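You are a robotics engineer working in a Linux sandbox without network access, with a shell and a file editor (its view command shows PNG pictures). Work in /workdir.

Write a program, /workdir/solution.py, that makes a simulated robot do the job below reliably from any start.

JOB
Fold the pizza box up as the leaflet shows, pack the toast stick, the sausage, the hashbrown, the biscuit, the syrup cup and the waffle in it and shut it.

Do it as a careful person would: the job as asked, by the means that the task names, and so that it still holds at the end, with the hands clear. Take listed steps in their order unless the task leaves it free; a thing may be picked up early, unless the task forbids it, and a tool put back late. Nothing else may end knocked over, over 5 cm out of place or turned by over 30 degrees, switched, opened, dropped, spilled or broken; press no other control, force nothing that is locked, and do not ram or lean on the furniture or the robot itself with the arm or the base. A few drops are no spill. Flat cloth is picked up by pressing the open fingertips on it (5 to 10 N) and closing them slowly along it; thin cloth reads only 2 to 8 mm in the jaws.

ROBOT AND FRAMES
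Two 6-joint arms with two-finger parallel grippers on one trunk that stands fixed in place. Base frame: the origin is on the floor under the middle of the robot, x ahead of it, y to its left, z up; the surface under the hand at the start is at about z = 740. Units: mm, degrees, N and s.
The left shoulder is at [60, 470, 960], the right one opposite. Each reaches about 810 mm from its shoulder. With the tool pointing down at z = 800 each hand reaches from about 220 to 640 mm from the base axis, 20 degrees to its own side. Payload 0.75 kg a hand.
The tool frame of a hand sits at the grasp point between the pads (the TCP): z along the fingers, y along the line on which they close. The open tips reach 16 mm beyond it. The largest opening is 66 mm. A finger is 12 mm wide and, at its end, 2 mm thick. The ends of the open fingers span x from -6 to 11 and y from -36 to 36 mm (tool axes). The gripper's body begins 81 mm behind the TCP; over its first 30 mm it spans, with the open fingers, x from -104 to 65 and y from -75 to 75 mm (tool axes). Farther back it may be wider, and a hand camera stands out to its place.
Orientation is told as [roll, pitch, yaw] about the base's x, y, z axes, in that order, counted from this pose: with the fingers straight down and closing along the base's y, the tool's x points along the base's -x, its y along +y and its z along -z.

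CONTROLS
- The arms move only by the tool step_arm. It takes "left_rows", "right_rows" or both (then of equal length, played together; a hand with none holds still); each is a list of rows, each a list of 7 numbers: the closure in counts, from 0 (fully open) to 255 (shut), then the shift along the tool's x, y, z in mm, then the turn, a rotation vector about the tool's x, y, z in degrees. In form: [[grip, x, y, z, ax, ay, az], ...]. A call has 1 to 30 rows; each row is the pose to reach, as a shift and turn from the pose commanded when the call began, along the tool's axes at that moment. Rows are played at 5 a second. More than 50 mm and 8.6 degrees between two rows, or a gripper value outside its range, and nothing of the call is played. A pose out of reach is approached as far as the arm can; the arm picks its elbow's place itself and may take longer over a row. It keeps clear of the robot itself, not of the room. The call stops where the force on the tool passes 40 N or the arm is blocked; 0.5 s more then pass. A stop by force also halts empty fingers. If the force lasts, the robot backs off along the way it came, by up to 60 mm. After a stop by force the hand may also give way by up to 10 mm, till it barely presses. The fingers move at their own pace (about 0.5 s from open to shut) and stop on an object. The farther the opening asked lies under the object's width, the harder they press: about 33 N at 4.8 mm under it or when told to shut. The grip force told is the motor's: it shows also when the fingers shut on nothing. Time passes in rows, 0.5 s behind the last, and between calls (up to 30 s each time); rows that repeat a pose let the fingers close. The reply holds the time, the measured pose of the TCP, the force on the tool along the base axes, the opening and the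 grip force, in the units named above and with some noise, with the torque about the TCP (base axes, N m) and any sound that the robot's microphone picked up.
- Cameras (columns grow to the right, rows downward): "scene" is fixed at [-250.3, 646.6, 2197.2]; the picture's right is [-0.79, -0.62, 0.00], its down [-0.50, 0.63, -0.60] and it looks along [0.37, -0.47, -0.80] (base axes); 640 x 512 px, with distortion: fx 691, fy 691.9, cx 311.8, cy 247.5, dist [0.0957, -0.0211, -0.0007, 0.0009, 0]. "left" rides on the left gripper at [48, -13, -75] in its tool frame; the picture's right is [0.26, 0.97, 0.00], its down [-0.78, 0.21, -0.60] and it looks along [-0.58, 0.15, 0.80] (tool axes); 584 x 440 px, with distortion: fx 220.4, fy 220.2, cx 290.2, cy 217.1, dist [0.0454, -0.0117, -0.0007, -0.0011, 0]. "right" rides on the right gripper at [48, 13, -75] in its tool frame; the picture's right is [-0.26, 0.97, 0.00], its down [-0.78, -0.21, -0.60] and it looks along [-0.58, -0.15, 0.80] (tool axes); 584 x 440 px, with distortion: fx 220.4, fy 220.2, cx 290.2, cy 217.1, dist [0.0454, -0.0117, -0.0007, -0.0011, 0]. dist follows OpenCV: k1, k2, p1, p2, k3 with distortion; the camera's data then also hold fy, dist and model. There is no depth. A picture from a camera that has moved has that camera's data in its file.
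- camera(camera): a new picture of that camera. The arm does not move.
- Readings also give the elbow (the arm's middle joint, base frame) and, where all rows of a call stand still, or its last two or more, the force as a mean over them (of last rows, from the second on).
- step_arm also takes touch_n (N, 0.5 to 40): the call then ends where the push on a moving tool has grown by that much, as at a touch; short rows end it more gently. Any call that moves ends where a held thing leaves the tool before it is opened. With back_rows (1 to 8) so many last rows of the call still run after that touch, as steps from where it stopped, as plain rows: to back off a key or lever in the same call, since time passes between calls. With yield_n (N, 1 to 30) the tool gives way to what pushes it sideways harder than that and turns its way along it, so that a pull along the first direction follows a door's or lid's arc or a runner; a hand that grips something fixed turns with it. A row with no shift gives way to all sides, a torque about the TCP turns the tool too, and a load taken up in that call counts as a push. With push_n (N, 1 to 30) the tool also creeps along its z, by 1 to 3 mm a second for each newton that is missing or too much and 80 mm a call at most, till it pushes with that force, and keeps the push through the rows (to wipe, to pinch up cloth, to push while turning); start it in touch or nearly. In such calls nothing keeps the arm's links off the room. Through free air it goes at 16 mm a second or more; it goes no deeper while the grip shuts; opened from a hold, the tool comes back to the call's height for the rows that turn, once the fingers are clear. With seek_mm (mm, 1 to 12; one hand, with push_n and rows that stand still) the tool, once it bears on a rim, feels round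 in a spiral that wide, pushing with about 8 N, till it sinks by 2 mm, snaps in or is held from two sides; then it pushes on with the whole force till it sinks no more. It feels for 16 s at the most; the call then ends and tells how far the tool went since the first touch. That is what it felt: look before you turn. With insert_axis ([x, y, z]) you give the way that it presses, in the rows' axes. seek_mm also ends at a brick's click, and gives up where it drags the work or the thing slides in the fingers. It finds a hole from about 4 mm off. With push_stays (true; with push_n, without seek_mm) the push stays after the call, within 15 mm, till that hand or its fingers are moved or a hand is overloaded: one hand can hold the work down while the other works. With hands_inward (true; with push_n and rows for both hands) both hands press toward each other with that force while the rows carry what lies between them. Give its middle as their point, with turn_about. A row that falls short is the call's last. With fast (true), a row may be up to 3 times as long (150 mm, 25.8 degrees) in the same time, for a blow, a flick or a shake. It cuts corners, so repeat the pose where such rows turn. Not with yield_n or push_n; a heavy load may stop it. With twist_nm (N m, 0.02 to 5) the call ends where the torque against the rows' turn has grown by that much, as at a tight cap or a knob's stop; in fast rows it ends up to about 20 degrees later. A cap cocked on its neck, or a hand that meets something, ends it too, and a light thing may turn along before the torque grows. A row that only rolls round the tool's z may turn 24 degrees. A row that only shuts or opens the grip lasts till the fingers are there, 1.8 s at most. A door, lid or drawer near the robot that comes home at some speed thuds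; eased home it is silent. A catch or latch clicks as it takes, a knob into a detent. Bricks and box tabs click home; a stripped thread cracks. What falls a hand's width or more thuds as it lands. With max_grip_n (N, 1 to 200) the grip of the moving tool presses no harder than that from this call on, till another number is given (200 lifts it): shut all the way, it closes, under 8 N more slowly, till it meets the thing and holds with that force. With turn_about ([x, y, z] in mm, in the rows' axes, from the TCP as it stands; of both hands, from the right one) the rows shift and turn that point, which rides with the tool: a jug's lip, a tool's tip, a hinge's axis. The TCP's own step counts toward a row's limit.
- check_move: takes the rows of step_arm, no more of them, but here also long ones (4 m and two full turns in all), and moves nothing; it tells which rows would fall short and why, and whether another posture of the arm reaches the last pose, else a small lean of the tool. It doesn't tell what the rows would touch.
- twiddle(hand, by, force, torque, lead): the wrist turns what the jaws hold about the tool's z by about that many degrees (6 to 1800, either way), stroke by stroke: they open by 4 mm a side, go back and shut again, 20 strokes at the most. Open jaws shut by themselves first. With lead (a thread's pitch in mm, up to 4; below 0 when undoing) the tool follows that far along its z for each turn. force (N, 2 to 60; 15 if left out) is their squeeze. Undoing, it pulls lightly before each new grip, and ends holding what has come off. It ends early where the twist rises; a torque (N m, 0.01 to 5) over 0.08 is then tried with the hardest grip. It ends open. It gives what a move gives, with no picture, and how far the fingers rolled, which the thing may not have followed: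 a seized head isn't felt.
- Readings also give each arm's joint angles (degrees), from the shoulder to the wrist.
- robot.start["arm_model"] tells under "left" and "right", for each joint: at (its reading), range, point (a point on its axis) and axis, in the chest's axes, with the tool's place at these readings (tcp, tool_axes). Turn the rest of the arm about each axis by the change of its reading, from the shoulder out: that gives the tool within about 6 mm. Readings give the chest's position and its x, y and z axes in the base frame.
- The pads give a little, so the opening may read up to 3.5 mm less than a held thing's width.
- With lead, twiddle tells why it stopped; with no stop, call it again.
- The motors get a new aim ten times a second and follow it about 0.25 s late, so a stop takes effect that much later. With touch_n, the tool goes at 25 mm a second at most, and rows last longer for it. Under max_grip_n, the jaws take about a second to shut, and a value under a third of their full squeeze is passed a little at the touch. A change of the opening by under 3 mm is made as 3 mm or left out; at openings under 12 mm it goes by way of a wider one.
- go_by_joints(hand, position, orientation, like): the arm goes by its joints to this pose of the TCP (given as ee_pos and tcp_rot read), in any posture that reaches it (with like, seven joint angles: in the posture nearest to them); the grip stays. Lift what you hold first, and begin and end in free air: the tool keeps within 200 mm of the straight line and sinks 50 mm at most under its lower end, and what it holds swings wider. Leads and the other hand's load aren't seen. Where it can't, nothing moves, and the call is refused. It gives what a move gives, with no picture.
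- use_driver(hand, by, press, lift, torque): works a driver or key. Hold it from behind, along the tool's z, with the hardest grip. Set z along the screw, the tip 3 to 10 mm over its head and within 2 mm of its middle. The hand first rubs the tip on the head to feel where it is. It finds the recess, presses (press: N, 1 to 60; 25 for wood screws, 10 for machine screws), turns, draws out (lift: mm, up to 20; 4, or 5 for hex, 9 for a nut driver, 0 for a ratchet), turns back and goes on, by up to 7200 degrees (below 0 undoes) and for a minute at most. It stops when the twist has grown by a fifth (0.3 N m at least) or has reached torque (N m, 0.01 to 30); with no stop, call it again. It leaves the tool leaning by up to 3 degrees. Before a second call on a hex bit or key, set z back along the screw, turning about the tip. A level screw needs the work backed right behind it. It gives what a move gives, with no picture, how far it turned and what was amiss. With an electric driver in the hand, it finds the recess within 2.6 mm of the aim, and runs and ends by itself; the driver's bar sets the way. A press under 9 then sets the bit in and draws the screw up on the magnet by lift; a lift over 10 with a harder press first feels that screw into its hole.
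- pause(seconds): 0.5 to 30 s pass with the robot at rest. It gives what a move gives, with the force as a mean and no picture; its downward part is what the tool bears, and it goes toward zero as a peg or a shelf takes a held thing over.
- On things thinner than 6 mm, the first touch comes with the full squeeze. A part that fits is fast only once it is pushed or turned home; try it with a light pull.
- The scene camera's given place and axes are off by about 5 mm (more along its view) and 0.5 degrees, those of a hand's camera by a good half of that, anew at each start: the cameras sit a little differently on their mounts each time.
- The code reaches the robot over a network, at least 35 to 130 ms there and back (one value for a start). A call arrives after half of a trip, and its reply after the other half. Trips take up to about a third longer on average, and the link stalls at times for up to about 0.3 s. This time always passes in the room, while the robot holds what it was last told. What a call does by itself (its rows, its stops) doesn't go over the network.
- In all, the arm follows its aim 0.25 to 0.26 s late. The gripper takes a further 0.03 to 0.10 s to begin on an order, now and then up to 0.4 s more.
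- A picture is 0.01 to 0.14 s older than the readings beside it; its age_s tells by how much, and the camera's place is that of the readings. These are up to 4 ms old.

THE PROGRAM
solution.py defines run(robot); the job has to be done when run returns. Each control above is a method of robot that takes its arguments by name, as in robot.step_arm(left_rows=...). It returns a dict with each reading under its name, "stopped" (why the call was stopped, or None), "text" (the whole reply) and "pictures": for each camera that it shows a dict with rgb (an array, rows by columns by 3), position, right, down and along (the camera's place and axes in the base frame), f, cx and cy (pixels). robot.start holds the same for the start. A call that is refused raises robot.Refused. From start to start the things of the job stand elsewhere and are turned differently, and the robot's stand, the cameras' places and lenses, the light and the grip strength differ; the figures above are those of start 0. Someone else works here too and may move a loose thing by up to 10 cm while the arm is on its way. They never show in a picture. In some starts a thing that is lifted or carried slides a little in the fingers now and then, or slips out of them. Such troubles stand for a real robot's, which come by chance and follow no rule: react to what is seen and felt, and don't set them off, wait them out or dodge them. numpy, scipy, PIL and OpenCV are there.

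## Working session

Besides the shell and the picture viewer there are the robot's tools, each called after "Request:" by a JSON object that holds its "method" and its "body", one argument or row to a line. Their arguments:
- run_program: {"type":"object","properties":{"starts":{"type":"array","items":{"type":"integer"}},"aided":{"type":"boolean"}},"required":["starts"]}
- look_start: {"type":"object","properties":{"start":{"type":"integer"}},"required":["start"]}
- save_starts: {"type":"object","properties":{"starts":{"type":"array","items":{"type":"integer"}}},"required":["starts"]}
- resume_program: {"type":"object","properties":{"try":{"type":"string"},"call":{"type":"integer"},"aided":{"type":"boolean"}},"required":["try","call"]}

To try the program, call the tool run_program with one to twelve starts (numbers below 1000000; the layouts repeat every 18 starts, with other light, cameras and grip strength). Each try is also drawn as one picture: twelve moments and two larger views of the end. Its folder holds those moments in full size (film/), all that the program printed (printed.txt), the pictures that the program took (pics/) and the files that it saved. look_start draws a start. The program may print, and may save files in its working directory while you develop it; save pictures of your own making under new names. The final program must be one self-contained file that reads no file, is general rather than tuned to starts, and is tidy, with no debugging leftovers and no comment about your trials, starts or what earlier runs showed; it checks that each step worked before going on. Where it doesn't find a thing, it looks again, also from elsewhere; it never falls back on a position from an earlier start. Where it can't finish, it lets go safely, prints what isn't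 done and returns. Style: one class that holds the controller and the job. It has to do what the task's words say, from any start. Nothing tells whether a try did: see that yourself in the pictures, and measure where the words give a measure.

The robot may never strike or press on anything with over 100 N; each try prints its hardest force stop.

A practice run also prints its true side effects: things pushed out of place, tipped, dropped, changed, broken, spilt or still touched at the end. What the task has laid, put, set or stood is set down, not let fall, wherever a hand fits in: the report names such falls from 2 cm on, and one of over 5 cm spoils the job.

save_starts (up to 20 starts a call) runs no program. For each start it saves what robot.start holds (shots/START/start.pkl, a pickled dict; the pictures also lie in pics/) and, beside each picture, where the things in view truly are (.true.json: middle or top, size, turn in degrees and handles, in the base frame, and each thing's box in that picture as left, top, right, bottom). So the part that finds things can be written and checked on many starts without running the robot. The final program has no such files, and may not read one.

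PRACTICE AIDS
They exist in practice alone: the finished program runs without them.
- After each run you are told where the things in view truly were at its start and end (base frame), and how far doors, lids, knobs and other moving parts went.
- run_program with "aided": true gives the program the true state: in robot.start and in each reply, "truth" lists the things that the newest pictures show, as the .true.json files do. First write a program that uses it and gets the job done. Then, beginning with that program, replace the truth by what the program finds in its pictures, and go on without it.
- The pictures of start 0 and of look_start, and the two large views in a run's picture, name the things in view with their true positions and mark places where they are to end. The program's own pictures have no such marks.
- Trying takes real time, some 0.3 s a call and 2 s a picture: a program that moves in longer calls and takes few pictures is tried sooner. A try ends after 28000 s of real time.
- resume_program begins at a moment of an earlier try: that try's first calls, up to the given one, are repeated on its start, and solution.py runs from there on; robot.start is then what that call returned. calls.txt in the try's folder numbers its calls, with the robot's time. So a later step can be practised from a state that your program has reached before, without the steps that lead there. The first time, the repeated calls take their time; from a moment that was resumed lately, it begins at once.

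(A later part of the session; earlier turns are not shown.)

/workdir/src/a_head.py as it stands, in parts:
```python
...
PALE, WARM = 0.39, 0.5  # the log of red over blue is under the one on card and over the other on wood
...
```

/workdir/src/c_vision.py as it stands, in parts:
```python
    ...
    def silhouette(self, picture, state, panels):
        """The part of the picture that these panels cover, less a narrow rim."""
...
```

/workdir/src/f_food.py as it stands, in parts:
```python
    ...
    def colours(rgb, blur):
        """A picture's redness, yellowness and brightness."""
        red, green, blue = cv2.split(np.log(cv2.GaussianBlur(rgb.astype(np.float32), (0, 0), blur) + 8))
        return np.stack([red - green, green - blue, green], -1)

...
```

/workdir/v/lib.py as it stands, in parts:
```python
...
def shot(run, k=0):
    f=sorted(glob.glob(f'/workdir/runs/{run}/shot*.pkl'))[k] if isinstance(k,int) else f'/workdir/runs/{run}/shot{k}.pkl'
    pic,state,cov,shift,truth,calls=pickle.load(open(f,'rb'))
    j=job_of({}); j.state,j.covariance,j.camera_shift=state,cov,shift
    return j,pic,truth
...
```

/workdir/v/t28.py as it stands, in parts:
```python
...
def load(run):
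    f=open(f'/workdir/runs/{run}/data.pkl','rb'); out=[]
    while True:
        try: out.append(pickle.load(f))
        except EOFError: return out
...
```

```bash
cd /workdir; cat v/t30.py; cat v/lib.py; cat src/b_motion.py
```

```text
import sys,pickle,numpy as np,cv2
# usage: run:call ...  -> montage of shots
ims=[]
for a in sys.argv[1:]:
    run,c=a.split(':')
    p=pickle.load(open(f'/workdir/runs/{run}/shot{int(c):04d}.pkl','rb'))[0]
    im=p['rgb'][...,::-1].copy()
    if p['name']=='scene': im=cv2.resize(im[70:430,110:590],(584,440))
    cv2.putText(im,f"{a} {p['name']}",(5,20),0,0.6,(0,0,255),2); ims.append(cv2.resize(im,(438,330),interpolation=cv2.INTER_AREA))
while len(ims)%3: ims.append(ims[0]*0)
cv2.imwrite('/workdir/v/a.png',np.vstack([np.hstack(ims[i:i+3]) for i in range(0,len(ims),3)]))
import glob,pickle,sys,json,types
exec(''.join(open(f).read()+'\n' for f in sorted(glob.glob('/workdir/src/[a-x]_*.py'))))
np.set_printoptions(suppress=True, precision=2, linewidth=200)
def job_of(start):
    return PizzaBoxJob(types.SimpleNamespace(start=start))
def shot(run, k=0):
    f=sorted(glob.glob(f'/workdir/runs/{run}/shot*.pkl'))[k] if isinstance(k,int) else f'/workdir/runs/{run}/shot{k}.pkl'
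    pic,state,cov,shift,truth,calls=pickle.load(open(f,'rb'))
    j=job_of({}); j.state,j.covariance,j.camera_shift=state,cov,shift
    return j,pic,truth
def truth_of(k):
    d=json.load(open(glob.glob(f'/workdir/shots/{k}/pics/*scene.true.json')[0]))
    return {t['name']:t for t in (d if isinstance(d,list) else d['things'])}
class PizzaBoxJob:
    """The arms' controller, the estimator of arms and box, and the job."""

    def __init__(self, robot):
        self.robot = robot
        self.reading = robot.start
        self.state = np.zeros(STATE_SIZE)
        spread = np.full(STATE_SIZE, FIXED)
        for hand in HANDS:
            spread[JOINTS[hand]] = [0.7, 0.6, 0.6, 2.2, 2.2, 2.5]
            spread[MOUNT[hand]] = 0.35
        spread[SCENE] = [6, 6, 8, 0.5, 0.5, 0.5]
        self.covariance = np.diag(spread ** 2)
        self.camera_shift = {hand: np.zeros(3) for hand in HANDS}
        self.command = {}
        self.adrift = set()  # the hands whose commanded pose is known only roughly
        self.aim = {}
        self.trend = {hand: np.zeros(6) for hand in HANDS}
        self.trim = {hand: np.zeros(6) for hand in HANDS}
        self.effort = {hand: np.zeros(6) for hand in HANDS}
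        self.width = {hand: OPEN for hand in HANDS}
        self.force = {hand: np.zeros(3) for hand in HANDS}
        self.load = {hand: np.zeros(3) for hand in HANDS}
        self.squeeze = 200.0
        self.cargo = np.zeros((0, 3))  # the corners of a carried food, in the tool's axes from the tip
        self.clicks = 0
        self.table_felt = 0.0  # how much higher the left hand feels the table than it is thought to be
        self.squared = set()  # the side walls that a grip has set upright
        self.room = self.support = None
        self.gains = {}  # for each camera, its white balance
        self.wood = {}  # for each camera, the colour of the table
        self.things = {}  # for the board and each food: x, y, the height it lies at, and its turn

    # ------------------------------------------------------------------ the arms

    def call(self, control, **arguments):
        reply = getattr(self.robot, control)(**arguments)
        if "left_ee_pos" in reply:
            self.reading = reply
        self.clicks += reply["text"].count("click")
        return reply

    def read_pose(self, hand):
        tool = from_rpy(self.reading[hand + "_tcp_rot"])
        return vec(*self.reading[hand + "_ee_pos"]) + tool @ TIP, tool

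    def read_joints(self, hand):
        rough = np.delete(vec(*self.reading[hand + "_joint angles"]), 2)
        fine = inverse(hand, *self.read_pose(hand), like=rough)
        return rough if fine is None else fine

    def joints(self, hand):
        """The true joint angles, as far as they are known."""
        return self.read_joints(hand) + self.state[JOINTS[hand]]

    def pose(self, hand):
        return forward(hand, self.joints(hand))

    def leeway(self, hand, q):
        """How far each joint is from its limits; below zero for a pose that is out of reach."""
        if q is None:
            return -np.ones(6)
        read = q - self.state[JOINTS[hand]]
        return np.minimum(read - JOINT_LOW, JOINT_HIGH - read)

    def reaches(self, hand, tip, tool, margin=4.0):
        return self.leeway(hand, inverse(hand, tip, tool)).min() > margin

    def order(self, hand, tip, tool):
        """Commands a pose outright. Rows count from the commanded pose, and after a stop that is only about
        where each hand stands."""
        try:
            self.call("go_by_joints", hand=hand, position=list(map(float, tip - tool @ TIP)),
                      orientation=list(map(float, to_rpy(tool))))
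            self.command[hand] = tip, tool
            self.adrift.discard(hand)
        except self.robot.Refused:
            self.command[hand] = self.read_pose(hand)
            self.adrift.add(hand)

    def anchor(self, hand):
        self.aim[hand], self.force[hand], self.effort[hand] = self.joints(hand), np.zeros(3), np.zeros(6)
        self.order(hand, *self.read_pose(hand))

    def motor_pose(self, hand, q, force, trend):
        """The pose to command so that the soft joints, moving with that trend, are at q and exert the force."""
        elbow, wrist, tip, _, axes = links(hand, q)
        reach = np.hypot(*(wrist - SHOULDER[hand])[:2])
        sag = vec(0, 0.0024 * reach, 0.37, 0, 0, 0)
        friction = vec(0.15, 0.15 + 0.0014 * reach, 0.48, 0.2, 0.27, 0.17)
        pivots = np.array([SHOULDER[hand]] * 2 + [elbow] + [wrist] * 3)
        torque = np.cross(axes, tip - pivots) @ force / 1000
        lead = friction * trend - sag + torque / STIFFNESS + self.trim[hand] + self.effort[hand]
        return forward(hand, q - self.state[JOINTS[hand]] + lead)

    def play(self, tracks, trend=None):
        """Plays, for each hand, a list of (joint angles, opening, force), one entry a row.

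        The lead that overcomes the joints' friction is taken back at the end: a joint that rests has none.
        """
        count = max(len(track) for track in tracks.values()) + 2
        poses = {}
        for hand, track in tracks.items():
            poses[hand] = []
            for k, (q, width, force) in enumerate(track + track[-1:] * (count - len(track))):
                if k < len(track):
                    self.trend[hand] = np.clip((q - self.aim[hand]) / 0.04, -1, 1) if trend is None else trend
                self.aim[hand], self.width[hand], self.force[hand] = q, width, force
                poses[hand].append((*self.motor_pose(hand, q, force, self.trend[hand] * (k <= len(track))), width))
        rows = [{hand: poses[hand][i] for hand in tracks} for i in range(count)]
        while rows:
            batch, last = [], self.command
            while rows and len(batch) < 30:
                now = rows[0]
                parts = 1 + int(max(max(np.linalg.norm(now[h][0] - last[h][0]) / 47,
                                        np.linalg.norm(turn_of(last[h][1].T @ now[h][1])) / 8.4) for h in tracks))
                last = {h: (*self.between(last[h], now[h], 1 / parts), now[h][2]) for h in tracks}
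                if any(np.linalg.norm(turn_of(self.command[h][1].T @ last[h][1])) > 150 for h in tracks):
                    break
                batch.append(last)
                rows = rows[parts == 1:]
            rows = batch[self.send(batch):] + rows

    def send(self, batch):
        """Sends one call's rows; tells how many of them were played."""
        arguments = {}
        for hand in batch[0]:
            tip, tool = self.command[hand]
            arguments[hand + "_rows"] = [
                [float(np.clip(255 * (1 - width / OPEN), 0, 255)),
                 *map(float, (p - r @ TIP - tip + tool @ TIP) @ tool), *map(float, turn_of(tool.T @ r))]
                for p, r, width in (row[hand] for row in batch)]
        reply = self.call("step_arm", max_grip_n=self.squeeze, **arguments)
        stop, played = reply["stopped"] or "", len(batch)
        if "left the tool" in stop and not len(self.cargo):
            played = int(re.search(r"row (\d+)", stop).group(1))
        elif stop or "out of reach" in reply["text"]:
            for hand in HANDS:
                self.anchor(hand)
            raise Failed("the arm stopped short: " + (stop or "out of reach"))
        self.command.update({hand: pose[:2] for hand, pose in batch[played - 1].items()})
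        if stop:
            for hand in HANDS:
                self.order(hand, *self.command[hand])
        return played

    @staticmethod
    def between(a, b, share):
        return a[0] + (b[0] - a[0]) * share, a[1] @ turn(turn_of(a[1].T @ b[1]) * share)

    def track(self, hand, waypoints, speed, start=None, least=1):
        """Rows along straight lines through waypoints: (tip, tool[, opening[, force]])."""
        q, width, force = start or (self.aim[hand], self.width[hand], self.force[hand])
        here = forward(hand, q)
        rows = []
        for tip, tool, *rest in waypoints:
            new_width = rest[0] if rest and rest[0] is not None else width
            new_force = rest[1] if len(rest) > 1 else np.zeros(3)
            count = max(least, int(np.ceil(max(np.linalg.norm(tip - here[0]) / speed,
                                               np.linalg.norm(turn_of(here[1].T @ tool)) / 7.5))))
            for k in range(1, count + 1):
                q = inverse(hand, *self.between(here, (tip, tool), k / count), like=q)
                if self.leeway(hand, q).min() < 0:
                    raise Failed(f"the {hand} hand can't reach {np.round(tip)}")
                rows.append((q, width + (new_width - width) * k / count, force + (new_force - force) * k / count))
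            here, width, force = (tip, tool), new_width, new_force
        return rows

    def move(self, hand, *waypoints, speed=35.0):
        self.play({hand: self.track(hand, waypoints, speed)})

    def settle(self, hand, tolerance=1.2, tries=4):
        """In free air, trims the command till the tip rests where it was aimed."""
        for _ in range(tries):
            if np.linalg.norm(self.pose(hand)[0] - forward(hand, self.aim[hand])[0]) < tolerance:
                break
            error = self.aim[hand] - self.joints(hand)
            away = np.abs(error) > [0.05, 0.07, 0.08, 0.2, 0.15, 0.3]
            onward = away & (np.sign(error) * self.trend[hand] > 0.9)
            self.trim[hand] = np.clip(self.trim[hand] + error * np.where(onward, 0.9, 0.4 * away), -0.7, 0.7)
            self.play({hand: [(self.aim[hand], self.width[hand], self.force[hand])]}, np.sign(error) * away)

    def strive(self, hand):
        """Under a load, asks more of the joints that have given way; tells how far off the tip is."""
        limit = vec(3.5, 1.5, 1.2, 1.5, 1.0, 2.0)
        self.effort[hand] = np.clip(self.effort[hand] + 0.9 * (self.aim[hand] - self.joints(hand)), -limit, limit)
        return np.linalg.norm(self.pose(hand)[0] - forward(hand, self.aim[hand])[0])

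    def grip(self, hand, width, rows=1):
        self.play({hand: [(self.aim[hand], width, self.force[hand])] * rows})

    def strain(self, hand, poses, alone=False):
        """How awkward a series of poses is for the arm: near its limits, with the wrist straight, or close to the
        robot's frame or the other hand, which is parked for work done alone."""
        q, cost, other = None, 0.0, HANDS[hand == "left"]
        other = hull(*((PARKED[other], DOWN) if alone else self.pose(other)))
        for tip, tool, *_ in poses:
            q = inverse(hand, tip, tool, like=q)
            room = self.leeway(hand, q)
            if room.min() < 4:
                return np.inf
            balls = hull(tip, tool)
            gap = (np.linalg.norm(balls[:, None] - other, axis=2) - HULL[:, 3] - HULL[:, 3:]).min()
            cost = max(cost, excess(20 - room).sum() + 2 * excess(20 - abs(q[4])) + 2 * excess(20 - gap)
                       + excess(BEAM - (balls[:, 0] - HULL[:, 3]).min()))
        return cost + abs(inverse(hand, *poses[0][:2])[5] - self.aim[hand][5]) / 60

    def balls(self, hand, q):
        """Balls that cover an arm and mark the corners of what it carries: their middles and radii."""
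        (tip, tool), (middles, radii) = forward(hand, q), arm_balls(hand, q, OPEN)
        return np.vstack([middles, tip + self.cargo @ tool.T]), np.r_[radii, np.zeros(len(self.cargo))]

    def crossing(self, hand, start, goal, height, arch):
        """Joint angles from one posture to another, with nothing under that height and in an arch above it."""
        way = [forward(hand, start + (goal - start) * k / 20) for k in range(21)]
        count = 1 + int(arch / 25 + 20 * max(
            max(np.linalg.norm(b[0] - a[0]) / 42, np.linalg.norm(turn_of(a[1].T @ b[1])) / 7.5) for a, b in zip(way, way[1:])))
        path = []
        for share in np.linspace(0, 1, count + 1)[1:-1]:
            q = start + (goal - start) * share
            _, wrist, place, axes, _ = links(hand, q)
            middles, radii = self.balls(hand, q)
            lift = excess(height - (middles[:, 2] - radii).min()) + arch * np.sqrt(np.sin(np.pi * share))
            radial = (wrist - SHOULDER[hand]) * [1, 1, 0]
            reach = np.sqrt(excess(max(np.linalg.norm(wrist - SHOULDER[hand]), 575) ** 2
                                   - (wrist[2] + lift - SHOULDER[hand][2]) ** 2))
            lifted = inverse(hand, place + Z * lift - unit(radial) * excess(np.linalg.norm(radial) - reach), axes, like=q)
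            path.append(lifted if self.leeway(hand, lifted).min() > 0 else q)
        return path + [goal]

    def travel(self, hand, tip, tool, width=None, height=TABLE + 110):
        """Goes up to a height, over by the joints (in an arch where the lid is in the way) and straight down to a pose."""
        here, axes = forward(hand, self.aim[hand])
        self.effort[hand] = np.zeros(6)
        if hand in self.adrift:
            self.order(hand, *self.command[hand])
        width = self.width[hand] if width is None else width
        rows = self.track(hand, [(here + Z * max(height - here[2], 0), axes)], 45) if here[2] < height - 5 else []
        start, opening = (rows[-1][0] if rows else self.aim[hand]), self.width[hand]
        above = tip + Z * max(height - tip[2], 0)
        goal = inverse(hand, above, tool)
        if self.leeway(hand, goal).min() < 0:
            raise Failed(f"the {hand} hand can't reach {np.round(tip)}")
        lid = self.solids(family("lid"))
        path = max((self.crossing(hand, start, goal, min(height, above[2]), arch)
                    for arch in ((0, 70, 140, 210) if self.state[FOLD["back"]] > 15 else (0,))),
                   key=lambda path: round(min(25, *(clearance(*self.balls(hand, q), lid) for q in path)) / 4))
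        rows += [(q, opening + (width - opening) * (k + 1) / len(path), np.zeros(3)) for k, q in enumerate(path)]
        self.play({hand: rows + self.track(hand, [(tip, tool, width)], 30, start=rows[-1])})

    def regulate(self, hand, force, most=9.0):
        """Trims what is asked of the joints toward that force on the world; tells how much push is missing."""
        miss = vec(*self.reading[hand + "_contact_force"]) + force
        miss[:2] -= np.clip(miss[:2], -1.5, 1.5)
        self.force[hand] = self.force[hand] + np.clip(miss * [0.5, 0.5, 0.8], -most, most)
        return -miss[2]

    def bear(self, hand, waypoints, force, speed=7.0, rows=14):
        """Goes through waypoints while the fingertips bear on the card, in the end with that force."""
        track = self.track(hand, waypoints, speed)
        rise = (force - self.load[hand]) / len(track)
        for k in range(0, len(track), rows):
            part = track[k:k + rows]
            self.play({hand: [(q, width, self.force[hand] + rise * (i + 1)) for i, (q, width, _) in enumerate(part)]})
            self.load[hand] = self.load[hand] + rise * len(part)
            self.regulate(hand, self.load[hand], 4.0)

    def press(self, hand, pose, push):
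        """Comes down to a pose and presses till the force is there."""
        self.load[hand] = -Z * push
        track = self.track(hand, [pose], 6)
        self.play({hand: track + [(*track[-1][:2], -Z * push * share) for share in (0, 0.5, 1)]})
        for _ in range(6):
            if abs(self.regulate(hand, -Z * push)) < 3.5:
                return
            self.grip(hand, self.width[hand])
        raise Failed(f"the {hand} hand finds nothing to press on")
```

```bash
cd /workdir; python3 - <<'E'
import cv2,numpy as np
fs=['079_start234/ov_0889_look.png','079_start242/ov_0859_look.png','079_start255/ov_1003_look.png','079_start235/ov_0879_look.png']
ims=[cv2.resize(cv2.imread('runs/'+f),(876,660),interpolation=cv2.INTER_AREA) for f in fs]
cv2.imwrite('v/a.png',np.vstack([np.hstack(ims[:2]),np.hstack(ims[2:])]))
E
```

```text
(no output)
```

View /workdir/v/a.png

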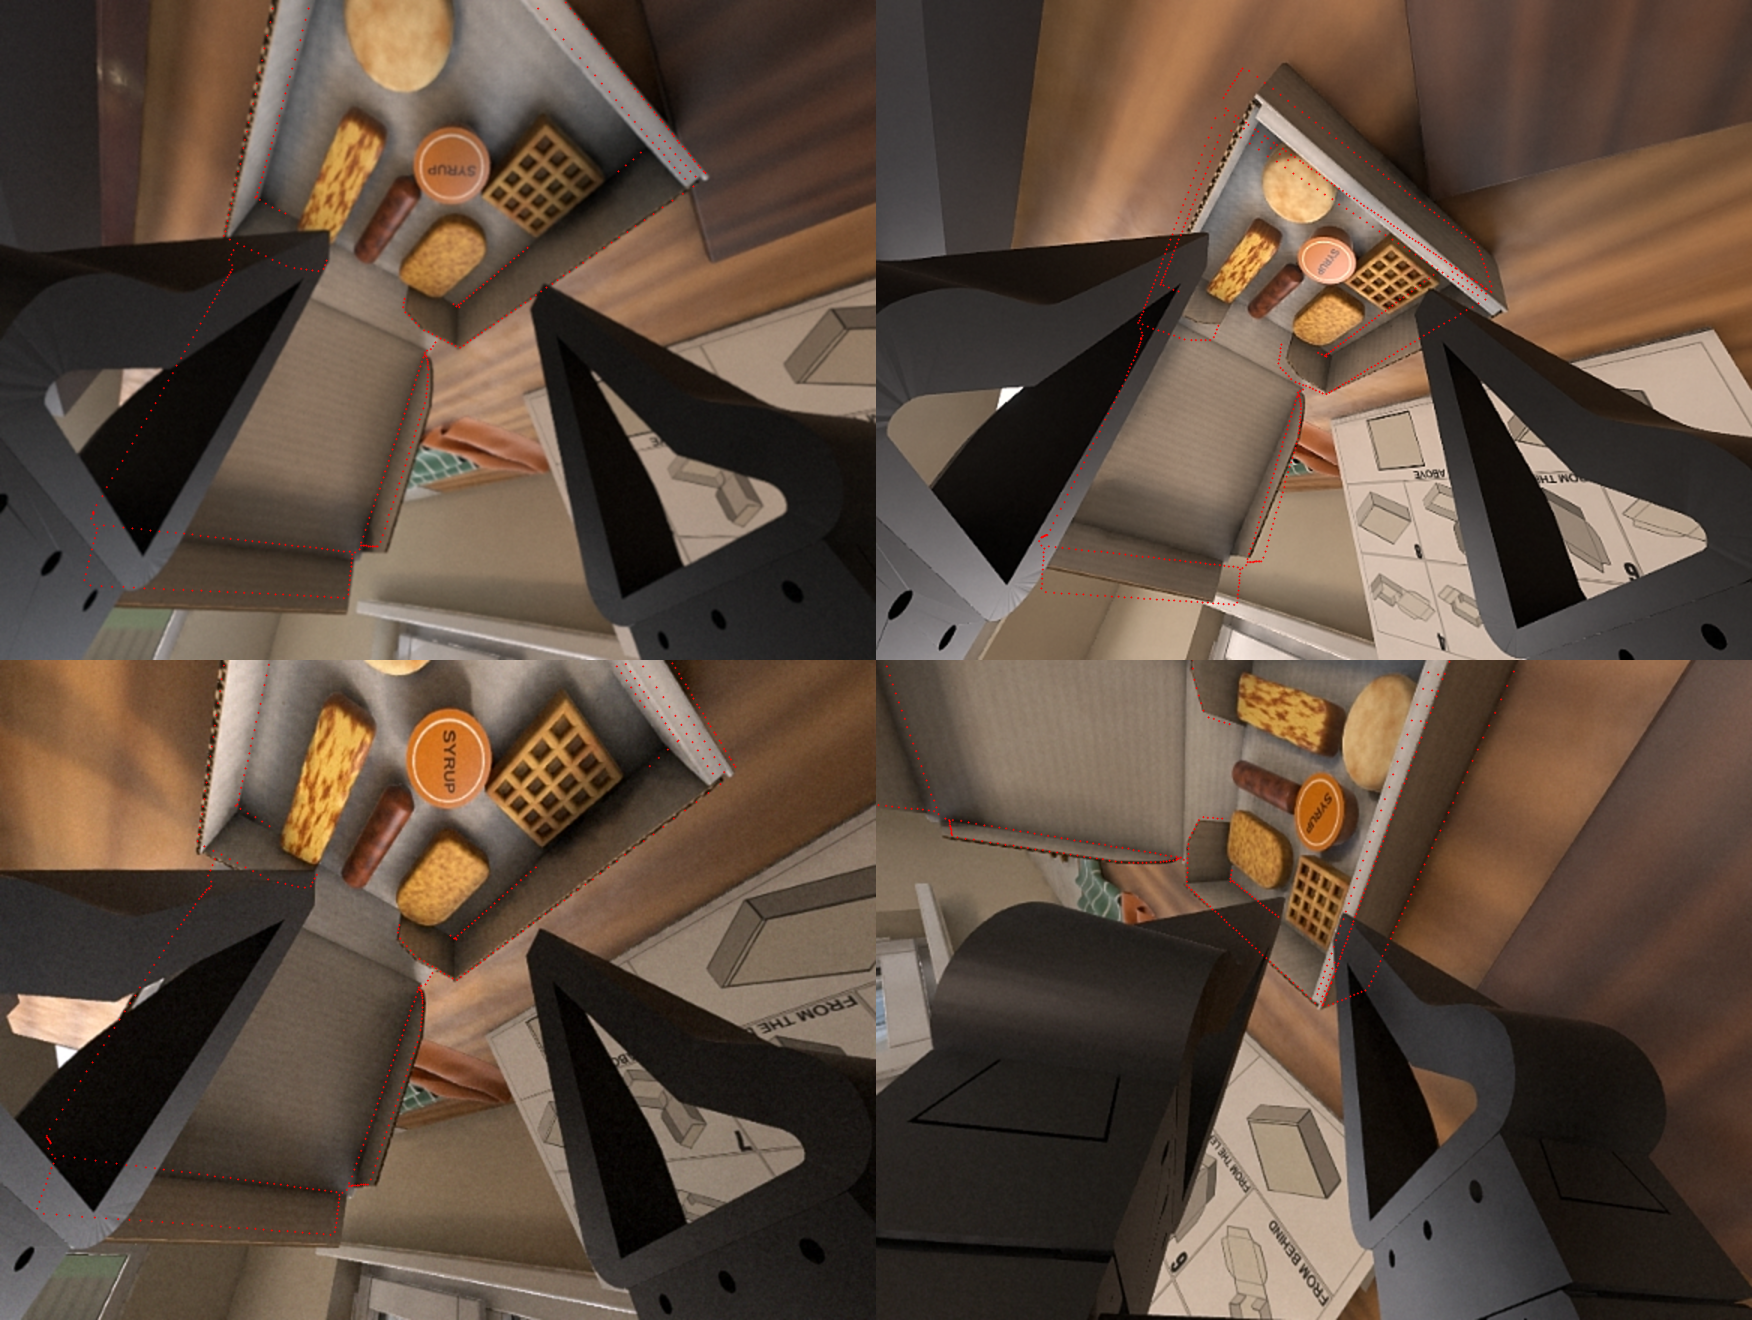

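```bash
cd /workdir; grep -n -E '^(PALE|WARM|CARD_COLOUR|SURPRISE|LID_POSES|PACKING|THINGS|CARRY|TRAY|HOLD)' -A0 src/a_head.py; sed -n '/^THINGS/,/^TRAY/p' src/a_head.py; cat > v/t33.py <<'E'
exec(open('/workdir/v/lib.py').read())
for a in sys.argv[1:]:
    run,c=a.split(':')
    j,pic,truth=shot(run,'%04d'%int(c))
    m=pickle.load(open(f'/workdir/runs/{run}/mark_end.pkl','rb')); j.wood=m['wood']; j.things=m['things']
    col=j.colours(pic['rgb'],1.0)
    sil=cv2.erode(j.silhouette(pic,j.state,['floor','far','near','front','back','lid','flap','far wing','near wing']) ,np.ones((9,9)))>0
    warm=col[...,0]+col[...,1]
    sel=sil&(warm>WARM)&(warm<0.9)&(pic['rgb'][...,2]>15)
    print(a,pic['name'],'wood',j.wood[pic['name']],'warm card',sel.sum(),'of',sil.sum(),np.percentile(col[sel],[10,50,90],axis=0).T.round(2).tolist())
E
python3 v/t33.py 079_start234:889 079_start242:859 079_start255:1003 079_start235:879 079_start264:1165 079_start236:945
```

```text
47:CARD_COLOUR = np.array([1.07, 1.0, 0.95])
48:PALE, WARM = 0.39, 0.5  # the log of red over blue is under the one on card and over the other on wood
--
87:SURPRISE = 0.5  # how many edge points a fit must gain for each squared spread by which it departs from what was expected
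--
89:HOLD = 15.0  # how long a crease is held bent so that it sets
--
97:TRAY = {"front": 90, "top": 83, "inner": 97, "near": 89, "far": 89, "near front ear": 90, "far front ear": 90}
--
102:THINGS = {
--
115:PACKING = {"toast stick": (-52, -41), "sausage": (-12, -49), "hashbrown": (43, -51),
--
117:CARRY = TABLE + 74  # the fingertips' height at which a food passes over the walls
--
126:LID_POSES = [(0, 0), (30, 30), (52, 38), (75, 45), (88, 62), (88, 91)]  # the back wall's and the lid's folds, from flat to shut
THINGS = {
    "board": Thing((190, 300, 12), 0, (0.01, -0.15, -0.68), 0.03, (0, 0.12, 0.3), 12),
    "toast stick": Thing((99, 27, 20), 3, (-0.02, 0.3, 0.32), 0.09, (0,), 18),
    "sausage": Thing((85, 20, 20), 9, (0.23, -0.03, -0.5), 0.07, (0, 0.1), 12),
    "hashbrown": Thing((80, 48, 17), 14, (0.01, 0.33, 0.27), 0.04, (0,), 13),
    "biscuit": Thing((51, 51, 24), 25.5, (-0.12, -0.03, 0.46), 0.03, (0,), 21),
    "syrup cup": Thing((46, 46, 22), 23, (0.25, 1.0, 0.0), 0.06, (0, 0.2, 0.6), 21),
    "waffle": Thing((55, 55, 17), 2, (0.03, 0.25, 0.0), 0.14, (0,), 16),
}
POCKET = 12.7  # the pitch of the waffle's pockets
EDGE_STEP = np.array([0.016, 0.028, 0.056])  # changes of redness, yellowness and brightness per mm that make an edge
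VIVID = np.array([0.24, 0.5, 9])  # stronger tints than these count alike
# Where the foods go in the box, lengthwise along its y. This leaves room for the fingers, the wings and the flap.
PACKING = {"toast stick": (-52, -41), "sausage": (-12, -49), "hashbrown": (43, -51),
           "biscuit": (-53, 53), "syrup cup": (-6, 23), "waffle": (51, 40)}
CARRY = TABLE + 74  # the fingertips' height at which a food passes over the walls

# Where each quantity sits in the estimator's state.
JOINTS = {"left": slice(0, 6), "right": slice(6, 12)}
MOUNT = {"left": slice(12, 15), "right": slice(15, 18)}
SCENE, BOX, WOBBLE = slice(18, 24), slice(24, 27), slice(27, 33)
FOLD = {name: 33 + i for i, name in enumerate(CREASES)}
STATE_SIZE = 33 + len(CREASES)
LID = [FOLD["back"], FOLD["lid"]]
LID_POSES = [(0, 0), (30, 30), (52, 38), (75, 45), (88, 62), (88, 91)]  # the back wall's and the lid's folds, from flat to shut


Crease = namedtuple("Crease", "origin out sense tilt lean")
Fit = namedtuple("Fit", "state covariance right wrong")  # with the numbers of edge points that fit and that lie on wood
Transfer = namedtuple("Transfer", "cost name hand take put goal")  # take and put are grips: yaw, lean and roll


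class Failed(Exception):
    """A step of the job could not be done."""


def vec(*values):
    return np.array(values, float)


def unit(v):
    return v / (np.linalg.norm(v, axis=-1, keepdims=True) + 1e-12)


def turn(rotvec):
    """The rotation matrix of a rotation vector in degrees."""
    return cv2.Rodrigues(np.radians(np.asarray(rotvec, float)))[0]


def turn_of(matrix):
    return Rotation.from_matrix(matrix).as_rotvec(degrees=True)


def from_rpy(rpy):
    return Rotation.from_euler("xyz", rpy, degrees=True).as_matrix() @ DOWN


def to_rpy(matrix):
    return Rotation.from_matrix(matrix @ DOWN).as_euler("xyz", degrees=True)


def wrap(angle, period=360.0):
    return (angle + period / 2) % period - period / 2


def excess(value):
    return np.maximum(value, 0)


def lasting(angle, held=0.0):
    """The angle to which a crease springs back once it was bent that far for so many seconds."""
    return (0.66 - 0.1 * np.exp(-held / 8)) * (angle - 13.4)


def links(hand, q):
    """The elbow, the wrist, the tip, the tool's axes and the six joint axes."""
    q = q * MIRROR[hand]
    base = turn(Z * q[0])
    fore = base @ turn(Y * (q[1] + q[2]))
    rolled = fore @ turn(Z * q[3])
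    tool = rolled @ turn(Y * q[4]) @ turn(Z * q[5])
    elbow = SHOULDER[hand] + base @ turn(Y * q[1]) @ UPPER_ARM
    wrist = elbow + fore[:, 2] * FOREARM
    axes = np.array([Z, base[:, 1], base[:, 1], fore[:, 2], rolled[:, 1], tool[:, 2]])
    return elbow, wrist, wrist + tool @ (TIP + Z * HAND_LENGTH), tool, axes * MIRROR[hand][:, None]


def forward(hand, q):
    return links(hand, q)[2:4]


def hull(tip, tool):
    return tip + HULL[:, :3] @ tool.T


def arm_balls(hand, q, width):
    """Balls that cover the fingers, the hand and the arm: their middles and radii."""
    elbow, wrist, tip, tool, _ = links(hand, q)
    fingers = [(0, s * (width + thickness) / 2, -depth, max(thickness / 2, 4.5))
               for depth, thickness in ((4, 4), (13, 7.5), (24, 12), (37, 17), (52, 23), (70, 26)) for s in (1, -1)]
    balls = np.vstack([fingers, HULL[HULL[:, 2] < -80]])
    return (np.vstack([tip + balls[:, :3] @ tool.T, np.linspace(wrist, elbow, 6)[1:], np.linspace(elbow, SHOULDER[hand], 6)[1:]]),
            np.r_[balls[:, 3], np.full(10, 45)])


def outline_distance(places, size, corner):
    """How far places lie outside a rectangle with round corners about the origin; below zero inside it."""
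    beyond = np.abs(places[..., :2]) - np.asarray(size)[..., :2] / 2 + np.asarray(corner)[..., None]
    return np.linalg.norm(excess(beyond), axis=-1) + np.minimum(beyond.max(-1), 0) - corner


def clearance(middles, radii, solids):
    """The least gap between some balls and some slabs: (axes, middles, sizes, corner radii)."""
    axes, places, sizes, corners = solids
    local = np.einsum("bsi,sij->bsj", middles[:, None] - places, axes)
    aside, above = outline_distance(local, sizes, corners), np.abs(local[..., 2]) - sizes[:, 2] / 2
    return ((np.hypot(excess(aside), excess(above)) + np.minimum(np.maximum(aside, above), 0)).min(1) - radii).min()


def symmetry(name):
    """The least turn after which a thing looks the same."""
    (length, width, _), corner = THINGS[name][:2]
    return 180 if length != width else 90 if corner < width / 2 else 15


def inverse(hand, tip, tool, like=None):
    """Joint angles for a pose, the wrist's nearest to `like`; None beyond the arm's reach."""
    wrist = tip - tool @ (TIP + Z * HAND_LENGTH) - SHOULDER[hand]
    upper = np.linalg.norm(UPPER_ARM)
    cosine = (wrist @ wrist - upper ** 2 - FOREARM ** 2) / (2 * upper * FOREARM)
    if abs(cosine) > 1:
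        return None
    bend = np.arccos(cosine)
    lean = (np.arctan2(np.hypot(*wrist[:2]), wrist[2])
            - np.arctan2(FOREARM * np.sin(bend), upper + FOREARM * cosine))
    crook = np.arctan2(UPPER_ARM[0], UPPER_ARM[2])
    arm = np.degrees([np.arctan2(wrist[1], wrist[0]), lean - crook, bend + crook])
    m = (turn(Z * arm[0]) @ turn(Y * (arm[1] + arm[2]))).T @ tool
    roll, pitch, spin = np.degrees([np.arctan2(m[1, 2], m[0, 2]), np.arccos(np.clip(m[2, 2], -1, 1)),
                                    np.arctan2(m[2, 1], -m[2, 0])])
    ways = [np.r_[arm, roll, pitch, spin] * MIRROR[hand],
            np.r_[arm, wrap(roll + 180), -pitch, wrap(spin + 180)] * MIRROR[hand]]
    if like is None:
        return min(ways, key=lambda q: abs(q[3]))
    return min(ways, key=lambda q: np.abs(q - like)[3:].sum())


def pixels(picture, points):
    """Where points, given in the camera's axes, lie in its picture."""
    depth = np.maximum(points[..., 2], 1e-3)
    x, y = points[..., 0] / depth, points[..., 1] / depth
    r = np.minimum(x * x + y * y, 4)
    k1, k2, p1, p2, k3 = picture["dist"]
    gain = 1 + r * (k1 + r * (k2 + r * k3))
    return np.stack([picture["f"] * (x * gain + 2 * p1 * x * y + p2 * (r + 2 * x * x)) + picture["cx"],
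                     picture["fy"] * (y * gain + p1 * (r + 2 * y * y) + 2 * p2 * x * y) + picture["cy"]], -1)


def in_view(points):
    return np.hypot(points[..., 0], points[..., 1]) < 1.9 * points[..., 2]


def camera_axes(picture):
    return np.array([picture["right"], picture["down"], picture["along"]], float).T


def tinted(rgb, gains):
    return np.uint8(np.clip(rgb * np.float32(gains) + 0.5, 0, 255))


def glazed(tint, wood, glare):
    """How a tint looks when that share of the wood's brightness is mirrored in it."""
    redness, yellowness, brightness = wood + tint
    light = excess(np.exp(brightness + vec(redness, 0, -yellowness)) - 8) ** 2.2 + glare * (np.exp(wood[2]) - 8) ** 2.2
    red, green, blue = np.log(light ** (1 / 2.2) + 8)
    return vec(red - green, green - blue, green) - wood


def sample(image, where):
    return map_coordinates(image, [where[..., 1], where[..., 0]], order=1, mode="nearest")


def edge_ways(image):
    """At each pixel, the cosine and sine of twice the direction of its edge, weighted by how clear that is."""
    a, b = np.gradient(image, axis=(0, 1))
    return np.array([(a * a - b * b).sum(-1), 2 * (a * b).sum(-1)]) / ((a * a + b * b).sum(-1) + 1)


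def depth_map(mask):
    """How far inside a mask of the table each place lies; below zero outside it."""
    inner, outer = (cv2.distanceTransform(np.uint8(m), cv2.DIST_L2, 5) for m in (mask, ~mask))
    return (inner - outer) * MAP_STEP


def on_map(image, places):
    return sample(image, ((places[..., :2] - MAP_CORNER) / MAP_STEP)[..., ::-1])


def family(name):
    """A panel and all that hang on it."""
    return [name] + [other for child in CREASES if PANELS[child][0] == name for other in family(child)]


def panel_poses(state):
    """For each panel, the rotation and shift from the flat blank to the base frame."""
    x, y, yaw = state[BOX]
    poses = {"floor": (turn(Z * yaw), vec(x, y, TABLE))}
    for name in CREASES:
        parent, (px, py), axis, _ = PANELS[name]
        rotation, shift = poses[parent]
        pivot = vec(px, py, CARD / 2)
        folded = rotation @ turn(axis * state[FOLD[name]])
        poses[name] = (folded, shift + rotation @ pivot - folded @ pivot)
    return poses


def box_edges():
    """Points along the panels' edges: panel, place, direction, outward normal, and the fold that must be
    bent for a crease to show as an edge (-1 for a cut edge)."""
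    names, places, ways, folds = [], [], [], []
    outlines = [(name, PANELS[name][3]) for name in PANELS] + [("floor", slot) for slot in SLOTS]
    for name, outline in outlines:
        for a, b in zip(outline, outline[1:] + outline[:1]):
            a, b = vec(*a, 0), vec(*b, 0)
            length = np.linalg.norm(b - a)
            if length < 9:
                continue
            way = (b - a) / length
            for s in np.linspace(3, length - 3, int(length / 5) + 1):
                beyond = a + way * s + np.cross(Z, way) * 1.0
                joined = [key for key, other in PANELS.items() if key != name
                          and cv2.pointPolygonTest(np.float32(other[3]), tuple(beyond[:2]), False) >= 0]
                if not joined or name in ("front", "top", "lid", *SIDES) and "ear" not in joined[0]:
                    names.append(name)
                    places.append(a + way * s)
                    ways.append(way)
                    folds.append(FOLD[name if joined[0] == PANELS[name][0] else joined[0]] if joined else -1)
    return np.array(names), np.array(places), np.array(ways), np.cross(Z, ways), np.array(folds)


EDGE_PANEL, EDGE_PLACE, EDGE_WAY, EDGE_OUT, EDGE_FOLD = box_edges()


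079_start234:889 left wood [0.36 0.41 4.46] warm card 9768 of 67673 [[0.21, 0.28, 0.4], [0.28, 0.39, 0.52], [4.07, 4.82, 5.16]]
079_start242:859 left wood [0.36 0.41 4.53] warm card 5543 of 39825 [[0.21, 0.3, 0.41], [0.25, 0.34, 0.52], [4.18, 4.9, 5.28]]
079_start255:1003 left wood [0.36 0.42 4.65] warm card 7319 of 75659 [[0.24, 0.31, 0.39], [0.27, 0.39, 0.55], [4.01, 4.47, 5.1]]
079_start235:879 left wood [0.36 0.38 4.55] warm card 10444 of 51461 [[0.23, 0.26, 0.35], [0.27, 0.31, 0.44], [3.99, 4.2, 5.05]]
079_start264:1165 left wood [0.37 0.42 4.53] warm card 11628 of 54616 [[0.22, 0.26, 0.34], [0.27, 0.29, 0.47], [3.91, 4.07, 5.17]]
079_start236:945 left wood [0.37 0.38 4.51] warm card 10600 of 52082 [[0.23, 0.27, 0.34], [0.28, 0.32, 0.44], [3.92, 4.07, 5.05]]
```

```bash
cd /workdir; cat v/t20.py; cat v/t21.py | head -40; python3 - <<'E'
import cv2,numpy as np
fs=['079_start235/ov_0914_look.png','079_start264/ov_1202_look.png','079_start259/ov_0925_look.png','079_start264/ov_1204_look.png']
ims=[]
for f in fs:
    im=cv2.imread('runs/'+f)
    if im.shape[1]==1280: im=im[250:750,400:1064]
    ims.append(cv2.resize(im,(876,660),interpolation=cv2.INTER_AREA))
cv2.imwrite('v/a.png',np.vstack([np.hstack(ims[:2]),np.hstack(ims[2:])]))
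E
```

```text
"""all candidate fits for shots with an unsure fold: (right, wrong, d2, angle, box error)"""
exec(open('/workdir/v/lib.py').read())
import time,multiprocessing as mp
cv2.setNumThreads(1)
NAMES = {"pizza box front wall": "front", "pizza box wall top": "top", "pizza box inner wall": "inner","pizza box lid flap": "flap"}
for a_, b_ in (("left", "far"), ("right", "near")):
    NAMES.update({f"pizza box {a_} side": b_, f"pizza box {a_} lid wing": b_ + " wing"})
def one(f):
    pic,state,cov,shift,truth,calls=pickle.load(open(f,'rb'))
    if pic['name']!='right': return
    sd=np.sqrt(np.diag(cov))
    un=[n for n in CREASES if sd[FOLD[n]]>10]
    if len(un)!=1 or un[0] not in NAMES.values() or sd[BOX][0]>20: return
    import os
    if not os.path.exists(f.replace('shot','ov_').replace('.pkl','_look.png')): return
    n=un[0]
    j=job_of({}); j.state,j.covariance,j.camera_shift=state,cov,shift
    j.seen=lambda *a:None
    t=[v for k,v in truth.items() if NAMES.get(k)==n]
    if not t or t[0]['call']!=calls: return
    tb=truth['pizza box']; tb=vec(*tb['centre'][:2],wrap(tb['yaw']-180))
    prior=state.copy()
    try: j.observe(pic)
    except Failed: return f,n,prior[FOLD[n]],np.nan,t[0]['now'],prior[BOX]-tb,prior[BOX]*np.nan,state[BOX][2]
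    return f,n,prior[FOLD[n]],j.state[FOLD[n]],t[0]['now'],prior[BOX]-tb,j.state[BOX]-tb,state[BOX][2]
fs=sorted(f for r in sys.argv[2:] for f in glob.glob(f'/workdir/runs/{r}/shot*.pkl'))
t0=time.time()
with mp.Pool(2) as p: res=[r for r in p.map(one,fs,chunksize=4) if r]
pickle.dump(res,open(f'/workdir/v/{sys.argv[1]}.pkl','wb'))
print(len(res),'shots',round(time.time()-t0),'s; off by >8:',sum(not abs(r[3]-r[4])<=8 for r in res))
import pickle,sys,numpy as np
res=pickle.load(open(f'/workdir/v/{sys.argv[1]}.pkl','rb'))
for f,n,p,e,t,db,eb,yaw in res:
    c,s=np.cos(np.radians(yaw)),np.sin(np.radians(yaw))
    loc=lambda v:(c*v[0]+s*v[1],-s*v[0]+c*v[1])
    k=1 if n in('inner','flap') else 0
    if not abs(e-t)<=8 : print(f[23:26],f[-8:-4],n,f'prior {p:.0f} est {e:.0f} true {t:.0f} | box across prior {loc(db)[k]:.0f} est {loc(eb)[k]:.0f}')
for grp in (('near','far'),('inner',)):
    k=1 if 'inner' in grp else 0
    d=[ (np.cos(np.radians(r[7]))*r[5][0]+np.sin(np.radians(r[7]))*r[5][1],-np.sin(np.radians(r[7]))*r[5][0]+np.cos(np.radians(r[7]))*r[5][1])[k] for r in res if r[1] in grp]
    print(grp,len(d),np.percentile(d,[2,10,50,90,98]).round(1))
```

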